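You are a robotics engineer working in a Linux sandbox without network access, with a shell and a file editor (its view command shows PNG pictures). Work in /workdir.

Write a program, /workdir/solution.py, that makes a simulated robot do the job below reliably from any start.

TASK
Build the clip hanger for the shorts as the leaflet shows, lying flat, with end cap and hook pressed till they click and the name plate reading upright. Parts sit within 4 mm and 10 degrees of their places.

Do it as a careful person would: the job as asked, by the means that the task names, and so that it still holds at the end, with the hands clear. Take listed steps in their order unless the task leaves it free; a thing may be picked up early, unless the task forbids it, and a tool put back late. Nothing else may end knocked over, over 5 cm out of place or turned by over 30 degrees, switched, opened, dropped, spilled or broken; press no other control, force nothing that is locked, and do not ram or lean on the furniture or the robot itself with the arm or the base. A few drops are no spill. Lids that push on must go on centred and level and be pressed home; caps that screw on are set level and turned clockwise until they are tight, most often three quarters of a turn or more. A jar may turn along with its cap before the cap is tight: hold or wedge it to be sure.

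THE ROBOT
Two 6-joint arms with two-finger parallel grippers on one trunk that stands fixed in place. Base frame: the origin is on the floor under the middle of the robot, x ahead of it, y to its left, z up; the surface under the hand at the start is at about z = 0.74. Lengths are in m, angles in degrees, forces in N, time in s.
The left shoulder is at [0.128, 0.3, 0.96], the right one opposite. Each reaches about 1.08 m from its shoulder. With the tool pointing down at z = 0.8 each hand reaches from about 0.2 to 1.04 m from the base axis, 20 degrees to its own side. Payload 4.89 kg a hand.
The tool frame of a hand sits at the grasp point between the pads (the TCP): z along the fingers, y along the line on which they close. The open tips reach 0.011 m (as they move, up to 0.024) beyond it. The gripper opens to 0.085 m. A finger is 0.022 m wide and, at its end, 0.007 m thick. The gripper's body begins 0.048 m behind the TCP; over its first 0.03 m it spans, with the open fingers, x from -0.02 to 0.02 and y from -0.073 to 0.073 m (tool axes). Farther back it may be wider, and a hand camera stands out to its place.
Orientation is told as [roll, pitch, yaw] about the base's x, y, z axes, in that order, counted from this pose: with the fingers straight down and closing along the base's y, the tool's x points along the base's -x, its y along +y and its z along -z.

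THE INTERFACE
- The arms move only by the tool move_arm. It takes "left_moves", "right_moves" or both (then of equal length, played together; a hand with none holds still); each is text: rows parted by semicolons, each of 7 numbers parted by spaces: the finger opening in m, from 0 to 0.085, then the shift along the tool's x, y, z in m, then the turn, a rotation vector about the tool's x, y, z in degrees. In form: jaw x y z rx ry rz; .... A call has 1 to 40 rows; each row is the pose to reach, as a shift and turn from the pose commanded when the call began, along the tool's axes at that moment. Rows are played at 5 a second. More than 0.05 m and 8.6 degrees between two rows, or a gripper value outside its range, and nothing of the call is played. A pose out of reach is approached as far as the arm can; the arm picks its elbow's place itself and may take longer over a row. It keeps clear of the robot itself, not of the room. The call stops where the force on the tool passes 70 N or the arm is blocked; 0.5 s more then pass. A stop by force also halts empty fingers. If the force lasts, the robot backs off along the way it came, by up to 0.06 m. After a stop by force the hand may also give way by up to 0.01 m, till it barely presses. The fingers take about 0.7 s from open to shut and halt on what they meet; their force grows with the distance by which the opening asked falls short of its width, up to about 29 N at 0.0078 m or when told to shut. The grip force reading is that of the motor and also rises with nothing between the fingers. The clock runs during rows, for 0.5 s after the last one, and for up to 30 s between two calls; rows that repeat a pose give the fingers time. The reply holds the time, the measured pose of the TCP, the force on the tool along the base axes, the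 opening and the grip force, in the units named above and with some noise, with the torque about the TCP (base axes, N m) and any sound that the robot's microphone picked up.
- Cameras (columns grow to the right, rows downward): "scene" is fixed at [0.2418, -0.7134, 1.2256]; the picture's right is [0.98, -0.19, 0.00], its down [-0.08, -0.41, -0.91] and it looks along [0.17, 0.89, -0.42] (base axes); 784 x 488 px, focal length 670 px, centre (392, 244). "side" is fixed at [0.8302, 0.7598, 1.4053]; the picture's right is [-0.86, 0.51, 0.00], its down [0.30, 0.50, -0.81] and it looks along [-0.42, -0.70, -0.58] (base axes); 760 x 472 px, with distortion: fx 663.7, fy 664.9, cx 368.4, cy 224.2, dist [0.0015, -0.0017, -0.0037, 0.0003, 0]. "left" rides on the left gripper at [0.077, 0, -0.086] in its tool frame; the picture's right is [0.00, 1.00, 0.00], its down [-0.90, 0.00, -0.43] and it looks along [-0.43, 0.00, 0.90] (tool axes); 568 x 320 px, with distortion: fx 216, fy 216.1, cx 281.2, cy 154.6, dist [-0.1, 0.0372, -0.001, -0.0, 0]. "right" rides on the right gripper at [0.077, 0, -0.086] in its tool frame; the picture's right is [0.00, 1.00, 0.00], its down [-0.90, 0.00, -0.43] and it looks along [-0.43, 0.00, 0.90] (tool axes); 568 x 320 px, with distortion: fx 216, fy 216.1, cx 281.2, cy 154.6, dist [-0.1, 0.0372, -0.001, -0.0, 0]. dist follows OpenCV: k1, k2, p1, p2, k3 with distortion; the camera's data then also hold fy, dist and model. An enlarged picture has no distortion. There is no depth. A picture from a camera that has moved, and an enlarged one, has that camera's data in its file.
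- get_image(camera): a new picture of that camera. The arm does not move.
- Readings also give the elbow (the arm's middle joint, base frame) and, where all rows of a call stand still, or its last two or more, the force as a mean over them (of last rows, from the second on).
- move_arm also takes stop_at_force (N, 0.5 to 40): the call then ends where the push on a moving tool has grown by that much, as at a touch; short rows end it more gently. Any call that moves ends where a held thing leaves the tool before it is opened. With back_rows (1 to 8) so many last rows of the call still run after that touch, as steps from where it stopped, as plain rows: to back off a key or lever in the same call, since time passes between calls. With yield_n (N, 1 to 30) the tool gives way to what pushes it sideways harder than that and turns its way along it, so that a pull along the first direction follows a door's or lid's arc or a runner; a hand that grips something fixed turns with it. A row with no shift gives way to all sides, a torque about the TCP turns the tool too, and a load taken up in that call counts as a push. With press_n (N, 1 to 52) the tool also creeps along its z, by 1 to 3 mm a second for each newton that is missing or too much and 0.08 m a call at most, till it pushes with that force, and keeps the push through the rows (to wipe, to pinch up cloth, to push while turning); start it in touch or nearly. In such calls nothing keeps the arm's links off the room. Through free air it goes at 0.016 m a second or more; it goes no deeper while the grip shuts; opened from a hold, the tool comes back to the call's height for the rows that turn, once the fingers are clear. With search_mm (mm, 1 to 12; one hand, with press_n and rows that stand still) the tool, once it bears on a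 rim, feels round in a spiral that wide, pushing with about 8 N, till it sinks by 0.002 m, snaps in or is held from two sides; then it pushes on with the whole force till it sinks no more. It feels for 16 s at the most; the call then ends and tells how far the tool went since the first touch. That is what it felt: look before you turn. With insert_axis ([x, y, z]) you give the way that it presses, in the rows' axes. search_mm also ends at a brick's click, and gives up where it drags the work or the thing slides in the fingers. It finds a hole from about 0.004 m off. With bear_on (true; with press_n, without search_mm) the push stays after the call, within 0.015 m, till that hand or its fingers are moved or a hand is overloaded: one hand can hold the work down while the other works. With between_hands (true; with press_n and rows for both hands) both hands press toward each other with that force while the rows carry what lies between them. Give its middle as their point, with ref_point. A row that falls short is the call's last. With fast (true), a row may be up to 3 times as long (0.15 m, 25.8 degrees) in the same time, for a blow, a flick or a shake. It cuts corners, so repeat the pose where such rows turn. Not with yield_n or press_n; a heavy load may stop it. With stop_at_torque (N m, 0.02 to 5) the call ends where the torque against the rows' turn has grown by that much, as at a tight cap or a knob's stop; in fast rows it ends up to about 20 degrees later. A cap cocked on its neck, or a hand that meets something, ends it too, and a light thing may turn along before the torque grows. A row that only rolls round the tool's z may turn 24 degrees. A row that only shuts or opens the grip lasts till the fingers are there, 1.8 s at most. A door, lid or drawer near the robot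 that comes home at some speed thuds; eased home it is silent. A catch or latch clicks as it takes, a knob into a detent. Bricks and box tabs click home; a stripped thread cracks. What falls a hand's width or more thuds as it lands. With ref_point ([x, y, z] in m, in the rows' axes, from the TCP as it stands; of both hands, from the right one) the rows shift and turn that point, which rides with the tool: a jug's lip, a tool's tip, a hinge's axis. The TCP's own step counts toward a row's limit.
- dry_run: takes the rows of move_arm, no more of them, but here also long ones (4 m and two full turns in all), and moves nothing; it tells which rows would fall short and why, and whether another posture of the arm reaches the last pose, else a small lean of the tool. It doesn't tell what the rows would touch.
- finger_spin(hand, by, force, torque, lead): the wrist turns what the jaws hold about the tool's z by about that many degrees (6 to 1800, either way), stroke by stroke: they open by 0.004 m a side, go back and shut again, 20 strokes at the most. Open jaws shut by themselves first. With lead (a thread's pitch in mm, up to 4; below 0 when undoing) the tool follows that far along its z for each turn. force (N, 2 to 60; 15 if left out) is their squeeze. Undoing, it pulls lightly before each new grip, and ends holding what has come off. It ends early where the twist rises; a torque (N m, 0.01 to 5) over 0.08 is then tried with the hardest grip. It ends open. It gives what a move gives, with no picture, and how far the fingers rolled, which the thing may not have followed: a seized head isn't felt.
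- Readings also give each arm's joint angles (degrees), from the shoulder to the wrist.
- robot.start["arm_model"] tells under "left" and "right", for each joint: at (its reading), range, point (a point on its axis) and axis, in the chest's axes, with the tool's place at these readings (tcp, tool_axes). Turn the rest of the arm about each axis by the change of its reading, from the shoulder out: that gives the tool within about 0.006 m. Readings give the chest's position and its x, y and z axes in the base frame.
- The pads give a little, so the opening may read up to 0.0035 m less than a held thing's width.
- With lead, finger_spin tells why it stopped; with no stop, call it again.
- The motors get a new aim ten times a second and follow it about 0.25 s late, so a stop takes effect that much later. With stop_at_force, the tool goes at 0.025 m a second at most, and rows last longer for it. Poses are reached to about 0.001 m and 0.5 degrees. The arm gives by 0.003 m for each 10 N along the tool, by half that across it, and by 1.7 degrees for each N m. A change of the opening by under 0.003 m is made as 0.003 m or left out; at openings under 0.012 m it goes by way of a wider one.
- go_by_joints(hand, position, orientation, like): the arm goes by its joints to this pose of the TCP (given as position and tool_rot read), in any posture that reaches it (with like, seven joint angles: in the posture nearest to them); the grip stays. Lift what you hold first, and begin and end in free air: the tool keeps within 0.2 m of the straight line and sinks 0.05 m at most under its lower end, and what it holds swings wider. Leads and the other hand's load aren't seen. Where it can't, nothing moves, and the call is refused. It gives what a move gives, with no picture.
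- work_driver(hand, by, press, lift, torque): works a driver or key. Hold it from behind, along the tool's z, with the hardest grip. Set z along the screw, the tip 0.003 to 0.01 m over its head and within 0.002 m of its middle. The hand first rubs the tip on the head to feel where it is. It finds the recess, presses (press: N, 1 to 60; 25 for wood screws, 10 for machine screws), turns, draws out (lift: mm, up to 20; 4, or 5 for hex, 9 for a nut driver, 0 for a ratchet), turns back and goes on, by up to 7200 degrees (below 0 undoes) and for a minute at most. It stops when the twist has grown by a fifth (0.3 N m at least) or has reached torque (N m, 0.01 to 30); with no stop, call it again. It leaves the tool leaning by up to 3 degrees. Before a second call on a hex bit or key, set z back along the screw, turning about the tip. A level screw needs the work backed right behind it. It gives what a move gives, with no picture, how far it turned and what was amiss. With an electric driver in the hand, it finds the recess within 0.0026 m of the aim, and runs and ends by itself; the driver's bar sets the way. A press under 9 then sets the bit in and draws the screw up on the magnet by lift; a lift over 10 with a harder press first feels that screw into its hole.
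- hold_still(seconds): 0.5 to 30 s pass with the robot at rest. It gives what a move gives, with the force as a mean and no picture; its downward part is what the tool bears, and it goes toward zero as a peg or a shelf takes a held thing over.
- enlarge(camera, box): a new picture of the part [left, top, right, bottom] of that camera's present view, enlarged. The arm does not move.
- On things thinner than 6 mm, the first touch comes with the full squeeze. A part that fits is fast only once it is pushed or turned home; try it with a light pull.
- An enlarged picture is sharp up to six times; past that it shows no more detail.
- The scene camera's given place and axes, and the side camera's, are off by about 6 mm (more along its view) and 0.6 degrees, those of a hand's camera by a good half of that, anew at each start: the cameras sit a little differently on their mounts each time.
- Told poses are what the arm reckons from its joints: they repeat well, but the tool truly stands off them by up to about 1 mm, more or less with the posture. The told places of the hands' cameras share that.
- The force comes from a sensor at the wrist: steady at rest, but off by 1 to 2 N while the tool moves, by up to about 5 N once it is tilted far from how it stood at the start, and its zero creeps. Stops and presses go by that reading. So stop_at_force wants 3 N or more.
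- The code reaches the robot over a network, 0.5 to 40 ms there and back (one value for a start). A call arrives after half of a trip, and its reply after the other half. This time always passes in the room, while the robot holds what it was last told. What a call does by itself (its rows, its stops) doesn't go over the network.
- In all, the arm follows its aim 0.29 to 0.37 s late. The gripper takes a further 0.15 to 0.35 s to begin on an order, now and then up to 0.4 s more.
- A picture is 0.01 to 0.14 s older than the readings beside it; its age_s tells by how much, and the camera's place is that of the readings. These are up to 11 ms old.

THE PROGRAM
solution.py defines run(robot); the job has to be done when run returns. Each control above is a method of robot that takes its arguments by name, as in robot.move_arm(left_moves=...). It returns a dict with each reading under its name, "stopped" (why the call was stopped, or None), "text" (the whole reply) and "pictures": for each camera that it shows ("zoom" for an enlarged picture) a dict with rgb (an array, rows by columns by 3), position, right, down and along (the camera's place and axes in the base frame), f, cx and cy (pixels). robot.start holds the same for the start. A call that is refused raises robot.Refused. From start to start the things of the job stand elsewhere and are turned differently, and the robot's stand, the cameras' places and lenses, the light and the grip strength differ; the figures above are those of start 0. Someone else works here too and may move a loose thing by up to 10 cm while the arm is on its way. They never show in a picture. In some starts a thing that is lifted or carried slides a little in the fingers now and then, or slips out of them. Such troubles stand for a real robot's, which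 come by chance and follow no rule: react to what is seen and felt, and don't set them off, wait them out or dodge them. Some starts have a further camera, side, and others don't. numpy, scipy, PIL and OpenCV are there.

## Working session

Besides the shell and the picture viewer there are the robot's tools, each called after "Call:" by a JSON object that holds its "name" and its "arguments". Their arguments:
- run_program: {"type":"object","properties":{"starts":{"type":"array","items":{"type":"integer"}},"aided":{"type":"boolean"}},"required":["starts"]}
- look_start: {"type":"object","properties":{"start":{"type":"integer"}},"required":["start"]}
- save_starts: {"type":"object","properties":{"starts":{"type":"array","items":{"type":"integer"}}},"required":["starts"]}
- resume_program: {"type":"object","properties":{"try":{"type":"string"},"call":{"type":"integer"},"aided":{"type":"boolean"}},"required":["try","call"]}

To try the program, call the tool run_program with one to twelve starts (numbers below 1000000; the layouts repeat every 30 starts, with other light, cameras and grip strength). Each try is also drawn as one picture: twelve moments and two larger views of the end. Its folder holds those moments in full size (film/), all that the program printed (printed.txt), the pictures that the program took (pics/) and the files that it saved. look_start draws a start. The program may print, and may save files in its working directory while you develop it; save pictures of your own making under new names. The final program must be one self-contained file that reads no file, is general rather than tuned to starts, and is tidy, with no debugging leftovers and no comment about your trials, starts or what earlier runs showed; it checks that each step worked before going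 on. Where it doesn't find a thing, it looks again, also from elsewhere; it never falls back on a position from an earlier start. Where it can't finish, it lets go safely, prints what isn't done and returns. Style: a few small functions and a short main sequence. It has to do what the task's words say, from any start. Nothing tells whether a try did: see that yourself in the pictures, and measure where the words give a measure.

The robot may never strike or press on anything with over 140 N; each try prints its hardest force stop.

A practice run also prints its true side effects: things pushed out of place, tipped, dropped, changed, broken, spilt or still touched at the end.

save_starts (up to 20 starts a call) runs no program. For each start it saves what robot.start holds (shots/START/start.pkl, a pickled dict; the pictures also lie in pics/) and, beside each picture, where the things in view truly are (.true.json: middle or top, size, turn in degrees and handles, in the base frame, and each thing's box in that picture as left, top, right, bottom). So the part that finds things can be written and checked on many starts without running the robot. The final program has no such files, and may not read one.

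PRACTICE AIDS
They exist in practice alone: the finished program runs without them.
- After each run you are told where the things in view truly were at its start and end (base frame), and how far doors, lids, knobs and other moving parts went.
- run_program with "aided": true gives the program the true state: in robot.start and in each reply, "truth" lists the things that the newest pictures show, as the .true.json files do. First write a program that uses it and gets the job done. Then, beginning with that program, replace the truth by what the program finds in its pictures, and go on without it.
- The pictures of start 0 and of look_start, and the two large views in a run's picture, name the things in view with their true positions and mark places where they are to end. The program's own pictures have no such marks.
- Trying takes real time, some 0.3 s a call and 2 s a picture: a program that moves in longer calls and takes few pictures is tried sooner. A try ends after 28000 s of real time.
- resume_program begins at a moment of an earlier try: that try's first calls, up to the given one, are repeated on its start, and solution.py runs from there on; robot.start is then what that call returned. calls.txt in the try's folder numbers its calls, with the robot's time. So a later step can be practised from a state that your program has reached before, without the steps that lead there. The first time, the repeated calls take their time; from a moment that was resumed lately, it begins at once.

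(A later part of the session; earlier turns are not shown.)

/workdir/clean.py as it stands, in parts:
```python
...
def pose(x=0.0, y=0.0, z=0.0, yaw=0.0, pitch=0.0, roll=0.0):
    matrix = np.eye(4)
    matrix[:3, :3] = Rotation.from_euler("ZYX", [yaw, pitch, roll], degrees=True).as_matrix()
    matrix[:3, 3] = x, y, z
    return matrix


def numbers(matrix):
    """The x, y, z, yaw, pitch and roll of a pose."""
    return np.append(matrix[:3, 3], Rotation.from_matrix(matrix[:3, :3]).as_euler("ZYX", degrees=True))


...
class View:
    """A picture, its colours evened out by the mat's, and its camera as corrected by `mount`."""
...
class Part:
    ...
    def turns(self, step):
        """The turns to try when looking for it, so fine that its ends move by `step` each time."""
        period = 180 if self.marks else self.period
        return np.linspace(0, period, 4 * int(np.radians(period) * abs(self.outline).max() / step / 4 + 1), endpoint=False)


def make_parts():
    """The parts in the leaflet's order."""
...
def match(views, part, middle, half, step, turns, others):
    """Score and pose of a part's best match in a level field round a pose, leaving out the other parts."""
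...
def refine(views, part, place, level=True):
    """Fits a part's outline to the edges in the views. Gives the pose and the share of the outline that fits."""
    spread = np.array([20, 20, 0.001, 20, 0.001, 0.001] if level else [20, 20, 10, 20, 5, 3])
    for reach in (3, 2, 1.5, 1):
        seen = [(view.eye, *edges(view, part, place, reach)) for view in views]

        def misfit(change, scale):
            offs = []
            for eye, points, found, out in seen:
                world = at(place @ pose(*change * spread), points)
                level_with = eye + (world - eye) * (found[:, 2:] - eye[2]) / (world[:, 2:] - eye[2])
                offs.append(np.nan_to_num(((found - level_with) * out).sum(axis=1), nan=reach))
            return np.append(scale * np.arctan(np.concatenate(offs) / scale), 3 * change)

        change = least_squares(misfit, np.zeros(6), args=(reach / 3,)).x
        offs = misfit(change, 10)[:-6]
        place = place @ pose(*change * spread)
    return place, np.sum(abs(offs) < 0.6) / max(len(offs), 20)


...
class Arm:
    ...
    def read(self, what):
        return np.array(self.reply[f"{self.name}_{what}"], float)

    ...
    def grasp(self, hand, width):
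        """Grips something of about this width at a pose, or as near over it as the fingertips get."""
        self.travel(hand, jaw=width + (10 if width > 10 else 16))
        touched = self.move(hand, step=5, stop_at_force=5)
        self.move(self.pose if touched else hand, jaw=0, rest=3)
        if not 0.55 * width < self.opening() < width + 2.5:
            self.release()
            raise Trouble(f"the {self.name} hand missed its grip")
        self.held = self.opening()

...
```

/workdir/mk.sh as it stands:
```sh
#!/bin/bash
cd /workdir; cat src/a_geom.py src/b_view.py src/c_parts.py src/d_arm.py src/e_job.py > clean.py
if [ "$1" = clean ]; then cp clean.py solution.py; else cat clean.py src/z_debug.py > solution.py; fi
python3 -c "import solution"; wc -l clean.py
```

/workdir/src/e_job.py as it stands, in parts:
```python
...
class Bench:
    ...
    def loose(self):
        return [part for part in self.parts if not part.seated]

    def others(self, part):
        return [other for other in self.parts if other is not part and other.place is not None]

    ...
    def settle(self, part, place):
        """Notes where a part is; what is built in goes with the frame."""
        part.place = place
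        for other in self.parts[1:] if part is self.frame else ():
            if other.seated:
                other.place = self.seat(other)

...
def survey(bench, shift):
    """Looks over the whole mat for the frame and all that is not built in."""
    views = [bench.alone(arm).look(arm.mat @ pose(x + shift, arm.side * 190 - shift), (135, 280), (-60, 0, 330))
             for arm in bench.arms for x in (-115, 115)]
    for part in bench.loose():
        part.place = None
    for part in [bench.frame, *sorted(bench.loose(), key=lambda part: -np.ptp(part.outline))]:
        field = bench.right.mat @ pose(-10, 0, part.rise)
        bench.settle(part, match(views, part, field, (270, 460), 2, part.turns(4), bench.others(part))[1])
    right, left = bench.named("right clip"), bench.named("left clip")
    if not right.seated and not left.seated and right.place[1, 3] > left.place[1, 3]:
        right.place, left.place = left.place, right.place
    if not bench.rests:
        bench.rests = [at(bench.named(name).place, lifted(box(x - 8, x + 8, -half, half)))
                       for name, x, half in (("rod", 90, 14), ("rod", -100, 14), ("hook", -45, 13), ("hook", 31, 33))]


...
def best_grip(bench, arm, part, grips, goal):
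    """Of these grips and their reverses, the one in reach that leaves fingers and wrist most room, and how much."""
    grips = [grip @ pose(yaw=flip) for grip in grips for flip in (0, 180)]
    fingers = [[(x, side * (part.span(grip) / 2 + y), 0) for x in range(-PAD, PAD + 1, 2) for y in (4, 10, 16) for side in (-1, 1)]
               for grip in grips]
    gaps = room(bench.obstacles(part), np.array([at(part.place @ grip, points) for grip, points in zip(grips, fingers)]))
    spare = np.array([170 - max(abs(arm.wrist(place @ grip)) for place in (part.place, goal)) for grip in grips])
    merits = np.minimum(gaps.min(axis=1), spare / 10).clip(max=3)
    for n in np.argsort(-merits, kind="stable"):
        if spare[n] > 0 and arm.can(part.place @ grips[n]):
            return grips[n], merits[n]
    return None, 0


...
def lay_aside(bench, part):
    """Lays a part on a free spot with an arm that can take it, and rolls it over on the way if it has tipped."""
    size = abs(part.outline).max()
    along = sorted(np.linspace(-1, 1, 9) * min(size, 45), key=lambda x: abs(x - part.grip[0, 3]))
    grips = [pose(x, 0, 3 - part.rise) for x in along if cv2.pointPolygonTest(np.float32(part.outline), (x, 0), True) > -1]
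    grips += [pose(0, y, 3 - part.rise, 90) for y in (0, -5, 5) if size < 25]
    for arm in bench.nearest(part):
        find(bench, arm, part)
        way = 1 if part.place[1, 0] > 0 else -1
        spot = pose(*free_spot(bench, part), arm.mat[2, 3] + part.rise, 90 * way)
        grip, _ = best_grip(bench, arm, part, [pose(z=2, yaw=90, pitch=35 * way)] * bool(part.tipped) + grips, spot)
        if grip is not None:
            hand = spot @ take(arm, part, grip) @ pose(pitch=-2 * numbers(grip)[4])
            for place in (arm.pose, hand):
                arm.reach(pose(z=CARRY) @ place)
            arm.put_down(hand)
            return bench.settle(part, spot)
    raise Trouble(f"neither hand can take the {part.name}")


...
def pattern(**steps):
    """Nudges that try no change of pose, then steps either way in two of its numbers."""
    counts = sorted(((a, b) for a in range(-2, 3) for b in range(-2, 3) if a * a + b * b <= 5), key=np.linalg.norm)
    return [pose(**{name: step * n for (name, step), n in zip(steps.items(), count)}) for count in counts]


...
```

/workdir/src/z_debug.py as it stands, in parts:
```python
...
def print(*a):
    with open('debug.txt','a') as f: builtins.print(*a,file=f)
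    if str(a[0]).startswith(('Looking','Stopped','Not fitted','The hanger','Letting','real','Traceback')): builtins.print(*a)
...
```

View /workdir/pics/m.png

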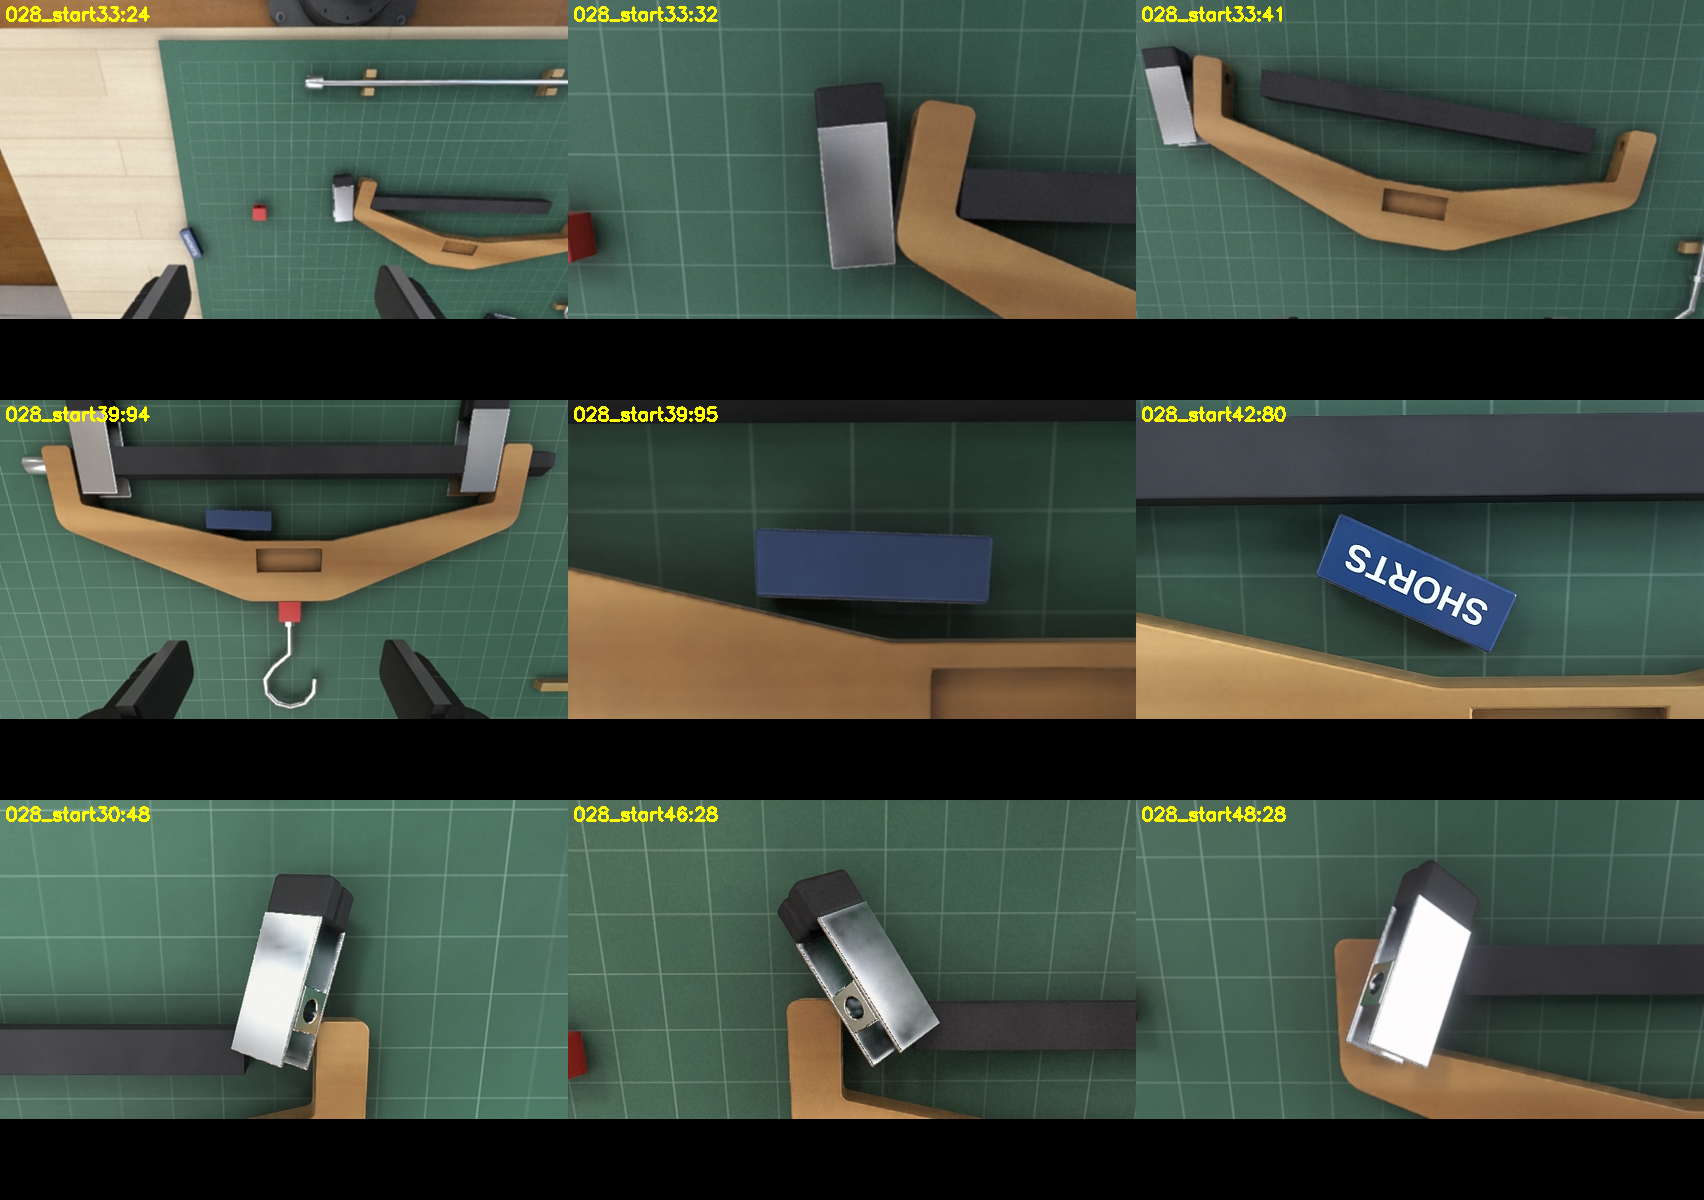

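```bash
cd /workdir; python3 - <<'E'
def sub(f,a,b,n=1):
    s=open(f).read(); assert s.count(a)==n,(f,a,s.count(a)); open(f,'w').write(s.replace(a,b))
e='src/e_job.py'
sub(e,"    grips += [pose(0, y, 3 - part.rise, 90) for y in (0, -5, 5) if size < 25]","    grips += [nudge @ pose(z=3 - part.rise, yaw=90) for nudge in pattern(y=5, yaw=12) if size < 30]")
sub(e,"for y in (4, 10, 16)","for y in (4, 9, 14)")
sub('src/d_arm.py',"< width + 2.5:","< 1.2 * width + 2:")
sub('src/c_parts.py',"[20, 20, 10, 20, 5, 3]","[20, 20, 10, 20, 5, np.ptp(part.outline[:, 1]) / 15]")
sub(e,'''    for part in bench.loose():
        part.place = None
    for part in [bench.frame, *sorted(bench.loose(), key=lambda part: -np.ptp(part.outline))]:
        field = bench.right.mat @ pose(-10, 0, part.rise)
        bench.settle(part, match(views, part, field, (270, 460), 2, part.turns(4), bench.others(part))[1])
''','''    last = {part: part.place for part in bench.loose() if part.place is not None}
    for part in last:
        part.place = None
    for part in [bench.frame, *sorted(bench.loose(), key=lambda part: -np.ptp(part.outline))]:
        field = bench.right.mat @ pose(-10, 0, part.rise)
        score, place = match(views, part, field, (270, 460), 2, part.turns(4), bench.others(part))
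        if part in last and np.linalg.norm((place - last[part])[:2, 3]) > 25:     # moved, or does something look like it?
            there = match(views, part, last[part], abs(part.outline).max(axis=0) + 12, 2, [0], bench.others(part))
            place = there[1] if there[0] > score - 0.2 else place
        bench.settle(part, place)
''')
E
./mk.sh; cat > t24.py <<'E'
import pickle,numpy as np,cv2,glob,sys,re
from clean import *
np.set_printoptions(suppress=True,precision=1)
for run,n in (('028_start33',22),('028_start30',37)):
    L=pickle.load(open(f'runs/{run}/log.pkl','rb'))
    views=[View(*L['pics'][i]) for i in range(n,n+4)]
    cap=make_parts()[5]
    last=dict(L['finds'][0][9])['end cap']
    print(numbers(last),match(views,cap,last,abs(cap.outline).max(axis=0)+12,2,[0],[]))
E
python3 t24.py; grep -h "survey end cap" runs/028*/debug.txt | awk '{print $4}' | sort -n | awk '{a[NR]=$1}END{print a[1],a[int(NR*.05)],a[int(NR*.25)],a[int(NR*.5)],a[NR]}'; for p in cube plate hook rod clip sleeve frame; do echo -n "$p "; grep -h "^   survey.*$p" runs/028*/debug.txt | sed 's/.*'$p' //' | awk '{print $1}' | sort -n | awk '{a[NR]=$1}END{print a[1],a[int(NR*.05)],a[int(NR*.25)],a[int(NR*.5)],a[NR]}'; done
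```

```text
874 clean.py
[372.  278.  753.2 -67.5   0.    0. ] (np.float32(0.67379594), array([[  0.4,   0.9,   0. , 372. ],
       [ -0.9,   0.4,   0. , 278. ],
       [  0. ,   0. ,   1. , 753.2],
       [  0. ,   0. ,   0. ,   1. ]]))
[322.2 330.1 752.9  67.5   0.    0. ] (np.float32(0.6502757), array([[ -0.4,   0.9,   0. , 322.2],
       [ -0.9,  -0.4,   0. , 330.1],
       [  0. ,   0. ,   1. , 752.9],
       [  0. ,   0. ,   0. ,   1. ]]))
0.50 0.61 0.66 0.69 0.77
cube 0.42 0.49 0.67 0.75 0.89
plate 0.36 0.40 0.57 0.62 0.84
hook 0.67 0.70 0.76 0.80 0.90
rod 0.65 0.69 0.79 0.84 0.96
clip 0.45 0.54 0.78 0.90 0.97
sleeve 0.61 0.61 0.80 0.92 0.96
frame 0.44 0.49 0.60 0.82 0.93
```

```bash
cd /workdir; python3 - <<'E'
def sub(f,a,b,n=1):
    s=open(f).read(); assert s.count(a)==n,(f,a,s.count(a)); open(f,'w').write(s.replace(a,b))
e='src/e_job.py'
sub(e,'''        if part in last and np.linalg.norm((place - last[part])[:2, 3]) > 25:     # moved, or does something look like it?
''','''        if part in last and np.linalg.norm((place - last[part])[:2, 3]) > np.ptp(part.outline):     # moved, or a likeness?
''')
E
./mk.sh; cat clean.py src/z_debug.py src/t_drop.py > solution.py
```

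```text
874 clean.py
```

Call:
{"name": "run_program", "arguments": {"starts": [33,39,42,46,34,36,38,40,41,43,44,47], "aided": true}}

```text
start 33: the program ran to its end; ended at 918 s after 479 calls; force stops 0; side effects: none; picture: runs/029_start33/film.png
truly, at the start (base frame, m): waistband clip middle [0.65, 0.167, 0.754], turned -15.0 degrees; waistband clip middle [0.513, -0.199, 0.754], turned -33.0 degrees; non-slip sleeve middle [0.367, 0.06, 0.754], turned -176.0 degrees; hanger rod middle [0.312, 0.01, 0.759], turned -180.0 degrees; size cube middle [0.46, -0.21, 0.754], turned -90.0 degrees; name plate middle [0.507, -0.305, 0.752], turned 16.0 degrees; rod end cap middle [0.372, 0.28, 0.753], turned 90.0 degrees; swivel hook middle [0.584, 0.27, 0.756], turned -90.0 degrees; wooden hanger frame middle [0.49, 0.03, 0.754], turned -90.0 degrees; clip hanger leaflet middle [0.825, 0.029, 0.873], turned -94.0 degrees; green project board middle [0.482, 0.03, 0.75], turned -90.0 degrees
truly, at the end (base frame, m): waistband clip middle [0.437, 0.152, 0.754], turned 90.0 degrees; waistband clip middle [0.437, -0.093, 0.754], turned 90.0 degrees; non-slip sleeve middle [0.447, 0.029, 0.754], turned -8.0 degrees; hanger rod middle [0.447, 0.026, 0.753], turned -180.0 degrees; size cube middle [0.546, 0.029, 0.754], turned 90.0 degrees; name plate middle [0.509, 0.028, 0.763], turned -90.0 degrees; rod end cap middle [0.447, 0.192, 0.753], turned 180.0 degrees; swivel hook middle [0.579, 0.028, 0.754], turned -90.0 degrees
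drop right clip
Looking again: the right hand lost its load
Looking again: the right clip is not where it was
drop left clip
Looking again: the left hand lost its load
Looking again: the left clip is not where it was
Looking again: the left clip is not where it was
drop rod
Looking again: the right hand lost its load
The hanger is built.
real 1566 moves 348 pics 104

start 39: the program ran to its end; ended at 785 s after 420 calls; force stops 0; side effects: none; picture: runs/029_start39/film.png
truly, at the start (base frame, m): waistband clip middle [0.55, 0.283, 0.754], turned -57.0 degrees; waistband clip middle [0.547, -0.007, 0.754], turned -38.0 degrees; non-slip sleeve middle [0.317, 0.01, 0.754], turned 168.0 degrees; hanger rod middle [0.262, -0.04, 0.759], turned -180.0 degrees; size cube middle [0.41, -0.26, 0.754], turned -90.0 degrees; name plate middle [0.344, -0.24, 0.752], turned -121.0 degrees; rod end cap middle [0.322, 0.23, 0.753], turned 90.0 degrees; swivel hook middle [0.534, 0.22, 0.756], turned -90.0 degrees; clip hanger leaflet middle [0.761, -0.087, 0.873], turned -90.0 degrees; wooden hanger frame middle [0.44, -0.02, 0.754], turned -90.0 degrees; green project board middle [0.432, -0.02, 0.75], turned -90.0 degrees
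truly, at the end (base frame, m): waistband clip middle [0.388, 0.1, 0.754], turned -90.0 degrees; waistband clip middle [0.388, -0.144, 0.754], turned -90.0 degrees; non-slip sleeve middle [0.398, -0.022, 0.754], turned -8.0 degrees; hanger rod middle [0.399, -0.025, 0.753], turned -180.0 degrees; size cube middle [0.497, -0.023, 0.754], turned 90.0 degrees; name plate middle [0.46, -0.023, 0.763], turned -90.0 degrees; rod end cap middle [0.399, 0.141, 0.753], turned 0.0 degrees; swivel hook middle [0.53, -0.023, 0.754], turned -90.0 degrees
drop sleeve
Looking again: the right hand lost its load
drop left clip
Looking again: the left hand lost its load
drop rod
Looking again: the right hand lost its load
drop hook
Looking again: the left hand lost its load
drop name plate
Looking again: the right hand lost its load
The hanger is built.
real 1316 moves 301 pics 92

start 42: the program ran to its end; ended at 757 s after 387 calls; force stops 0; side effects: none; picture: runs/029_start42/film.png
truly, at the start (base frame, m): waistband clip middle [0.532, 0.301, 0.754], turned -91.0 degrees; waistband clip middle [0.642, -0.346, 0.754], turned 26.0 degrees; non-slip sleeve middle [0.417, 0.01, 0.754], turned 178.0 degrees; hanger rod middle [0.362, -0.04, 0.759], turned -180.0 degrees; size cube middle [0.51, -0.26, 0.754], turned -90.0 degrees; name plate middle [0.421, -0.158, 0.752], turned 169.0 degrees; rod end cap middle [0.422, 0.23, 0.753], turned 90.0 degrees; swivel hook middle [0.634, 0.22, 0.756], turned -90.0 degrees; wooden hanger frame middle [0.54, -0.02, 0.754], turned -90.0 degrees; clip hanger leaflet middle [0.86, -0.086, 0.873], turned -88.0 degrees; green project board middle [0.532, -0.02, 0.75], turned -90.0 degrees
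truly, at the end (base frame, m): waistband clip middle [0.487, 0.1, 0.754], turned -90.0 degrees; waistband clip middle [0.486, -0.144, 0.754], turned -90.0 degrees; non-slip sleeve middle [0.497, -0.022, 0.754], turned -5.0 degrees; hanger rod middle [0.497, -0.025, 0.753], turned 180.0 degrees; size cube middle [0.596, -0.023, 0.754], turned -90.0 degrees; name plate middle [0.559, -0.022, 0.763], turned -90.0 degrees; rod end cap middle [0.498, 0.141, 0.753], turned 156.0 degrees; swivel hook middle [0.629, -0.023, 0.754], turned -90.0 degrees
Looking again: the right clip is not where it was
drop right clip
Looking again: the right hand lost its load
drop left clip
Looking again: the left hand lost its load
drop hook
Looking again: the left hand lost its load
drop name plate
Looking again: the right hand lost its load
Looking again: the right hand lost its load
The hanger is built.
real 1378 moves 277 pics 89

start 46: the program ran to its end; ended at 780 s after 409 calls; force stops 0; side effects: none; picture: runs/029_start46/film.png
truly, at the start (base frame, m): waistband clip middle [0.584, 0.242, 0.754], turned 39.0 degrees; waistband clip middle [0.355, -0.344, 0.754], turned 60.0 degrees; non-slip sleeve middle [0.317, -0.04, 0.754], turned 177.0 degrees; hanger rod middle [0.262, -0.09, 0.759], turned -180.0 degrees; size cube middle [0.41, -0.31, 0.754], turned -90.0 degrees; name plate middle [0.551, -0.25, 0.752], turned 53.0 degrees; rod end cap middle [0.322, 0.18, 0.753], turned 90.0 degrees; swivel hook middle [0.534, 0.17, 0.756], turned -90.0 degrees; clip hanger leaflet middle [0.759, -0.049, 0.873], turned -92.0 degrees; wooden hanger frame middle [0.44, -0.07, 0.754], turned -90.0 degrees; green project board middle [0.432, -0.07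, 0.75], turned -90.0 degrees
truly, at the end (base frame, m): waistband clip middle [0.386, 0.051, 0.754], turned 90.0 degrees; waistband clip middle [0.387, -0.193, 0.754], turned -90.0 degrees; non-slip sleeve middle [0.397, -0.071, 0.754], turned -7.0 degrees; hanger rod middle [0.398, -0.072, 0.753], turned -180.0 degrees; size cube middle [0.496, -0.069, 0.754], turned 90.0 degrees; name plate middle [0.459, -0.069, 0.763], turned -90.0 degrees; rod end cap middle [0.397, 0.094, 0.753], turned 180.0 degrees; swivel hook middle [0.529, -0.07, 0.754], turned -90.0 degrees; blue denim shorts middle [0.467, 0.82, 0.745], its own corners (two of the hem, then the upper outer ends) [[0.705, 1.136, 0.753], [0.704, 0.504, 0.748], [0.226, 0.622, 0.747], [0.226, 1.015, 0.757]], the middle of its top edge [0.225, 0.82, 0.744], 100% lying open
drop right clip
Looking again: the right hand lost its load
drop left clip
Looking again: the left hand lost its load
Looking again: the left clip is off its place
drop rod
Looking again: the right hand lost its load
The hanger is built.
real 1382 moves 302 pics 84

start 34: the program ran to its end; ended at 716 s after 361 calls; force stops 0; side effects: none; picture: runs/029_start34/film.png
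truly, at the start (base frame, m): waistband clip middle [0.643, 0.261, 0.754], turned 151.0 degrees; waistband clip middle [0.733, -0.199, 0.754], turned -50.0 degrees; non-slip sleeve middle [0.467, -0.04, 0.754], turned 171.0 degrees; hanger rod middle [0.412, -0.089, 0.759], turned -180.0 degrees; size cube middle [0.56, -0.31, 0.754], turned -90.0 degrees; name plate middle [0.693, -0.342, 0.752], turned -120.0 degrees; rod end cap middle [0.472, 0.18, 0.753], turned 90.0 degrees; swivel hook middle [0.684, 0.17, 0.756], turned -90.0 degrees; wooden hanger frame middle [0.59, -0.07, 0.754], turned -90.0 degrees; green project board middle [0.582, -0.07, 0.75], turned -90.0 degrees; clip hanger leaflet middle [0.918, -0.065, 0.873], turned -94.0 degrees
truly, at the end (base frame, m): waistband clip middle [0.537, 0.049, 0.754], turned -90.0 degrees; waistband clip middle [0.538, -0.195, 0.754], turned 90.0 degrees; non-slip sleeve middle [0.548, -0.073, 0.754], turned -8.0 degrees; hanger rod middle [0.548, -0.075, 0.753], turned -180.0 degrees; size cube middle [0.647, -0.071, 0.754], turned -90.0 degrees; name plate middle [0.61, -0.071, 0.763], turned -90.0 degrees; rod end cap middle [0.548, 0.091, 0.753], turned 7.0 degrees; swivel hook middle [0.68, -0.072, 0.754], turned -90.0 degrees
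drop sleeve
Looking again: the right hand lost its load
drop right clip
Looking again: the right hand lost its load
drop left clip
Looking again: the left hand lost its load
drop rod
Looking again: the right hand lost its load
The hanger is built.
real 1237 moves 262 pics 79

start 36: the program ran to its end; ended at 826 s after 462 calls; force stops 0; side effects: none; picture: runs/029_start36/film.png
truly, at the start (base frame, m): waistband clip middle [0.558, 0.253, 0.754], turned 164.0 degrees; waistband clip middle [0.595, -0.259, 0.754], turned -26.0 degrees; non-slip sleeve middle [0.367, -0.04, 0.754], turned 172.0 degrees; hanger rod middle [0.312, -0.09, 0.759], turned -180.0 degrees; size cube middle [0.46, -0.31, 0.754], turned -90.0 degrees; name plate middle [0.665, -0.249, 0.752], turned 79.0 degrees; rod end cap middle [0.372, 0.18, 0.753], turned 90.0 degrees; swivel hook middle [0.584, 0.17, 0.756], turned -90.0 degrees; wooden hanger frame middle [0.49, -0.07, 0.754], turned -90.0 degrees; green project board middle [0.482, -0.07, 0.75], turned -90.0 degrees; clip hanger leaflet middle [0.823, -0.101, 0.873], turned -94.0 degrees
truly, at the end (base frame, m): waistband clip middle [0.436, 0.05, 0.754], turned -90.0 degrees; waistband clip middle [0.436, -0.194, 0.754], turned -90.0 degrees; non-slip sleeve middle [0.446, -0.072, 0.754], turned -8.0 degrees; hanger rod middle [0.447, -0.075, 0.753], turned -180.0 degrees; size cube middle [0.546, -0.072, 0.754], turned -90.0 degrees; name plate middle [0.508, -0.073, 0.763], turned -90.0 degrees; rod end cap middle [0.447, 0.091, 0.753], turned 0.0 degrees; swivel hook middle [0.578, -0.073, 0.754], turned -90.0 degrees; blue denim shorts middle [0.517, 0.82, 0.745], its own corners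 (two of the hem, then the upper outer ends) [[0.755, 1.136, 0.753], [0.754, 0.504, 0.748], [0.276, 0.622, 0.747], [0.276, 1.015, 0.757]], the middle of its top edge [0.275, 0.82, 0.744], 100% lying open
drop right clip
Looking again: the right hand lost its load
drop left clip
Looking again: the part does not go in
drop end cap
Looking again: the left hand lost its load
Looking again: the right hand lost its load
drop name plate
Looking again: the right hand lost its load
The hanger is built.
real 1422 moves 355 pics 84

start 38: the program ran to its end; ended at 586 s after 323 calls; force stops 0; side effects: none; picture: runs/029_start38/film.png
truly, at the start (base frame, m): waistband clip middle [0.321, 0.245, 0.754], turned 78.0 degrees; waistband clip middle [0.518, -0.263, 0.754], turned 106.0 degrees; non-slip sleeve middle [0.367, 0.06, 0.754], turned -179.0 degrees; hanger rod middle [0.312, 0.01, 0.759], turned -180.0 degrees; size cube middle [0.46, -0.21, 0.754], turned -90.0 degrees; name plate middle [0.643, -0.174, 0.752], turned 15.0 degrees; rod end cap middle [0.372, 0.28, 0.753], turned 90.0 degrees; swivel hook middle [0.584, 0.27, 0.756], turned -90.0 degrees; wooden hanger frame middle [0.49, 0.03, 0.754], turned -90.0 degrees; green project board middle [0.482, 0.03, 0.75], turned -90.0 degrees; clip hanger leaflet middle [0.813, 0.061, 0.873], turned -89.0 degrees
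truly, at the end (base frame, m): waistband clip middle [0.439, 0.15, 0.754], turned -90.0 degrees; waistband clip middle [0.437, -0.094, 0.754], turned -90.0 degrees; non-slip sleeve middle [0.448, 0.028, 0.754], turned -12.0 degrees; hanger rod middle [0.448, 0.026, 0.753], turned 180.0 degrees; size cube middle [0.547, 0.028, 0.754], turned -90.0 degrees; name plate middle [0.51, 0.029, 0.763], turned -90.0 degrees; rod end cap middle [0.449, 0.192, 0.753], turned 0.0 degrees; swivel hook middle [0.58, 0.028, 0.754], turned -90.0 degrees
drop right clip
Looking again: the right hand lost its load
drop cube
Looking again: the right hand lost its load
The hanger is built.
real 1071 moves 243 pics 64

start 40: the program ran to its end; ended at 885 s after 480 calls; force stops 0; side effects: none; picture: runs/029_start40/film.png
truly, at the start (base frame, m): waistband clip middle [0.374, 0.336, 0.752], turned -35.0 degrees; waistband clip middle [0.469, -0.204, 0.754], turned -94.0 degrees; non-slip sleeve middle [0.367, 0.01, 0.754], turned 177.0 degrees; hanger rod middle [0.312, -0.04, 0.759], turned -180.0 degrees; size cube middle [0.46, -0.26, 0.754], turned -90.0 degrees; name plate middle [0.552, -0.232, 0.752], turned -123.0 degrees; rod end cap middle [0.372, 0.23, 0.753], turned 90.0 degrees; swivel hook middle [0.584, 0.22, 0.756], turned -90.0 degrees; clip hanger leaflet middle [0.823, -0.036, 0.873], turned -89.0 degrees; wooden hanger frame middle [0.49, -0.02, 0.754], turned -90.0 degrees; green project board middle [0.482, -0.02, 0.75], turned -90.0 degrees
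truly, at the end (base frame, m): waistband clip middle [0.438, 0.101, 0.754], turned -90.0 degrees; waistband clip middle [0.437, -0.143, 0.754], turned 90.0 degrees; non-slip sleeve middle [0.448, -0.021, 0.754], turned -8.0 degrees; hanger rod middle [0.448, -0.023, 0.753], turned 180.0 degrees; size cube middle [0.547, -0.021, 0.754], turned -90.0 degrees; name plate middle [0.51, -0.02, 0.763], turned -90.0 degrees; rod end cap middle [0.449, 0.143, 0.753], turned 0.0 degrees; swivel hook middle [0.58, -0.021, 0.754], turned -90.0 degrees
drop right clip
Looking again: the right hand lost its load
Looking again: the left hand missed its grip
Looking again: the right hand missed its grip
drop rod
Looking again: the right hand lost its load
Looking again: the right clip is off its place
Looking again: the right clip is off its place
drop hook
Looking again: the left hand lost its load
The hanger is built.
real 1530 moves 343 pics 111

start 41: the program ran to its end; ended at 592 s after 321 calls; force stops 0; side effects: none; picture: runs/029_start41/film.png
truly, at the start (base frame, m): waistband clip middle [0.382, 0.187, 0.754], turned 4.0 degrees; waistband clip middle [0.55, -0.209, 0.754], turned 134.0 degrees; non-slip sleeve middle [0.317, 0.01, 0.754], turned 179.0 degrees; hanger rod middle [0.262, -0.04, 0.759], turned -180.0 degrees; size cube middle [0.41, -0.26, 0.754], turned -90.0 degrees; name plate middle [0.36, -0.274, 0.752], turned 155.0 degrees; rod end cap middle [0.322, 0.23, 0.753], turned 90.0 degrees; swivel hook middle [0.534, 0.22, 0.756], turned -90.0 degrees; wooden hanger frame middle [0.44, -0.02, 0.754], turned -90.0 degrees; green project board middle [0.432, -0.02, 0.75], turned -90.0 degrees; clip hanger leaflet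 middle [0.762, 0.039, 0.873], turned -92.0 degrees
truly, at the end (base frame, m): waistband clip middle [0.389, 0.1, 0.754], turned -90.0 degrees; waistband clip middle [0.39, -0.144, 0.754], turned -90.0 degrees; non-slip sleeve middle [0.399, -0.022, 0.754], turned -8.0 degrees; hanger rod middle [0.4, -0.024, 0.753], turned -180.0 degrees; size cube middle [0.499, -0.021, 0.754], turned -90.0 degrees; name plate middle [0.462, -0.022, 0.763], turned -90.0 degrees; rod end cap middle [0.399, 0.142, 0.753], turned 0.0 degrees; swivel hook middle [0.531, -0.021, 0.754], turned -90.0 degrees
drop right clip
Looking again: the right hand lost its load
drop cube
Looking again: the right hand lost its load
The hanger is built.
real 1045 moves 239 pics 65

start 43: the program ran to its end; ended at 802 s after 407 calls; force stops 0; side effects: none; picture: runs/029_start43/film.png
truly, at the start (base frame, m): waistband clip middle [0.436, 0.291, 0.754], turned 58.0 degrees; waistband clip middle [0.644, -0.189, 0.754], turned -21.0 degrees; non-slip sleeve middle [0.367, 0.01, 0.754], turned 175.0 degrees; hanger rod middle [0.312, -0.039, 0.759], turned -180.0 degrees; size cube middle [0.46, -0.26, 0.754], turned -90.0 degrees; name plate middle [0.465, -0.301, 0.752], turned 47.0 degrees; rod end cap middle [0.372, 0.23, 0.753], turned 90.0 degrees; swivel hook middle [0.584, 0.22, 0.756], turned -90.0 degrees; wooden hanger frame middle [0.49, -0.02, 0.754], turned -90.0 degrees; green project board middle [0.482, -0.02, 0.75], turned -90.0 degrees; clip hanger leaflet middle [0.818, -0.033, 0.873], turned -85.0 degrees
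truly, at the end (base frame, m): waistband clip middle [0.439, 0.101, 0.754], turned -90.0 degrees; waistband clip middle [0.437, -0.143, 0.754], turned -90.0 degrees; non-slip sleeve middle [0.448, -0.022, 0.754], turned -4.0 degrees; hanger rod middle [0.449, -0.023, 0.753], turned 180.0 degrees; size cube middle [0.547, -0.021, 0.754], turned -90.0 degrees; name plate middle [0.51, -0.021, 0.763], turned -90.0 degrees; rod end cap middle [0.45, 0.143, 0.753], turned 0.0 degrees; swivel hook middle [0.58, -0.021, 0.754], turned -90.0 degrees
drop sleeve
Looking again: the right hand lost its load
drop right clip
Looking again: the right hand lost its load
drop left clip
Looking again: the left hand lost its load
drop end cap
Looking again: the left hand lost its load
drop hook
Looking again: the left hand lost its load
The hanger is built.
real 1404 moves 295 pics 87

start 44: the program ran to its end; ended at 695 s after 360 calls; force stops 0; side effects: none; picture: runs/029_start44/film.png
truly, at the start (base frame, m): waistband clip middle [0.365, 0.301, 0.754], turned 176.0 degrees; waistband clip middle [0.488, -0.326, 0.754], turned 74.0 degrees; non-slip sleeve middle [0.417, 0.01, 0.754], turned 179.0 degrees; hanger rod middle [0.362, -0.04, 0.759], turned -180.0 degrees; size cube middle [0.51, -0.26, 0.754], turned -90.0 degrees; name plate middle [0.68, -0.282, 0.752], turned 99.0 degrees; rod end cap middle [0.422, 0.23, 0.753], turned 90.0 degrees; swivel hook middle [0.634, 0.22, 0.756], turned -90.0 degrees; wooden hanger frame middle [0.54, -0.02, 0.754], turned -90.0 degrees; green project board middle [0.532, -0.02, 0.75], turned -90.0 degrees; clip hanger leaflet middle [0.863, 0.01, 0.873], turned -92.0 degrees
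truly, at the end (base frame, m): waistband clip middle [0.488, 0.1, 0.754], turned -90.0 degrees; waistband clip middle [0.487, -0.144, 0.754], turned -90.0 degrees; non-slip sleeve middle [0.498, -0.022, 0.754], turned -7.0 degrees; hanger rod middle [0.498, -0.025, 0.753], turned -180.0 degrees; size cube middle [0.597, -0.023, 0.754], turned 90.0 degrees; name plate middle [0.56, -0.022, 0.763], turned -90.0 degrees; rod end cap middle [0.498, 0.141, 0.753], turned 180.0 degrees; swivel hook middle [0.63, -0.023, 0.754], turned -90.0 degrees
drop right clip
Looking again: the right hand lost its load
drop left clip
Looking again: the left hand lost its load
drop end cap
Looking again: the left hand lost its load
drop cube
Looking again: the right hand lost its load
The hanger is built.
real 1199 moves 264 pics 76

start 47: the program ran to its end; ended at 1465 s after 815 calls; force stops 1, the hardest at 70 N; side effects: none; picture: runs/029_start47/film.png
truly, at the start (base frame, m): waistband clip middle [0.348, 0.126, 0.754], turned -42.0 degrees; waistband clip middle [0.564, -0.363, 0.754], turned 138.0 degrees; non-slip sleeve middle [0.367, -0.04, 0.754], turned -179.0 degrees; hanger rod middle [0.312, -0.089, 0.759], turned -180.0 degrees; size cube middle [0.46, -0.31, 0.754], turned -90.0 degrees; name plate middle [0.453, -0.247, 0.752], turned -169.0 degrees; rod end cap middle [0.372, 0.18, 0.753], turned 90.0 degrees; swivel hook middle [0.584, 0.17, 0.756], turned -90.0 degrees; clip hanger leaflet middle [0.802, -0.121, 0.873], turned -90.0 degrees; wooden hanger frame middle [0.49, -0.07, 0.754], turned -90.0 degrees; green project board middle [0.482, -0.07, 0.75], turned -90.0 degrees
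truly, at the end (base frame, m): waistband clip middle [0.438, 0.069, 0.754], turned -91.0 degrees; waistband clip middle [0.434, -0.176, 0.754], turned -91.0 degrees; non-slip sleeve middle [0.446, -0.053, 0.754], turned -8.0 degrees; hanger rod middle [0.447, -0.056, 0.753], turned 179.0 degrees; size cube middle [0.546, -0.055, 0.754], turned -91.0 degrees; name plate middle [0.508, -0.054, 0.763], turned -91.0 degrees; rod end cap middle [0.45, 0.11, 0.753], turned -1.0 degrees; swivel hook middle [0.578, -0.056, 0.754], turned -91.0 degrees; blue denim shorts middle [0.516, 0.82, 0.745], its own corners (two of the hem, then the upper outer ends) [[0.754, 1.137, 0.753], [0.754, 0.504, 0.748], [0.275, 0.622, 0.747], [0.276, 1.015, 0.757]], the middle of its top edge [0.275, 0.821, 0.744], 100% lying open
drop sleeve
Looking again: the right hand lost its load
drop right clip
Looking again: the right hand lost its load
drop rod
Looking again: the right hand lost its load
Looking again: the part does not go in
Looking again: the sleeve is off its place
Looking again: the left clip is off its place
Looking again: the right hand lost its load
Looking again: the right hand lost its load
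Looking again: the left hand lost its load
Looking again: the right hand lost its load
Looking again: the right hand lost its load
drop name plate
Looking again: the right hand lost its load
The hanger is built.
real 2434 moves 598 pics 167
```

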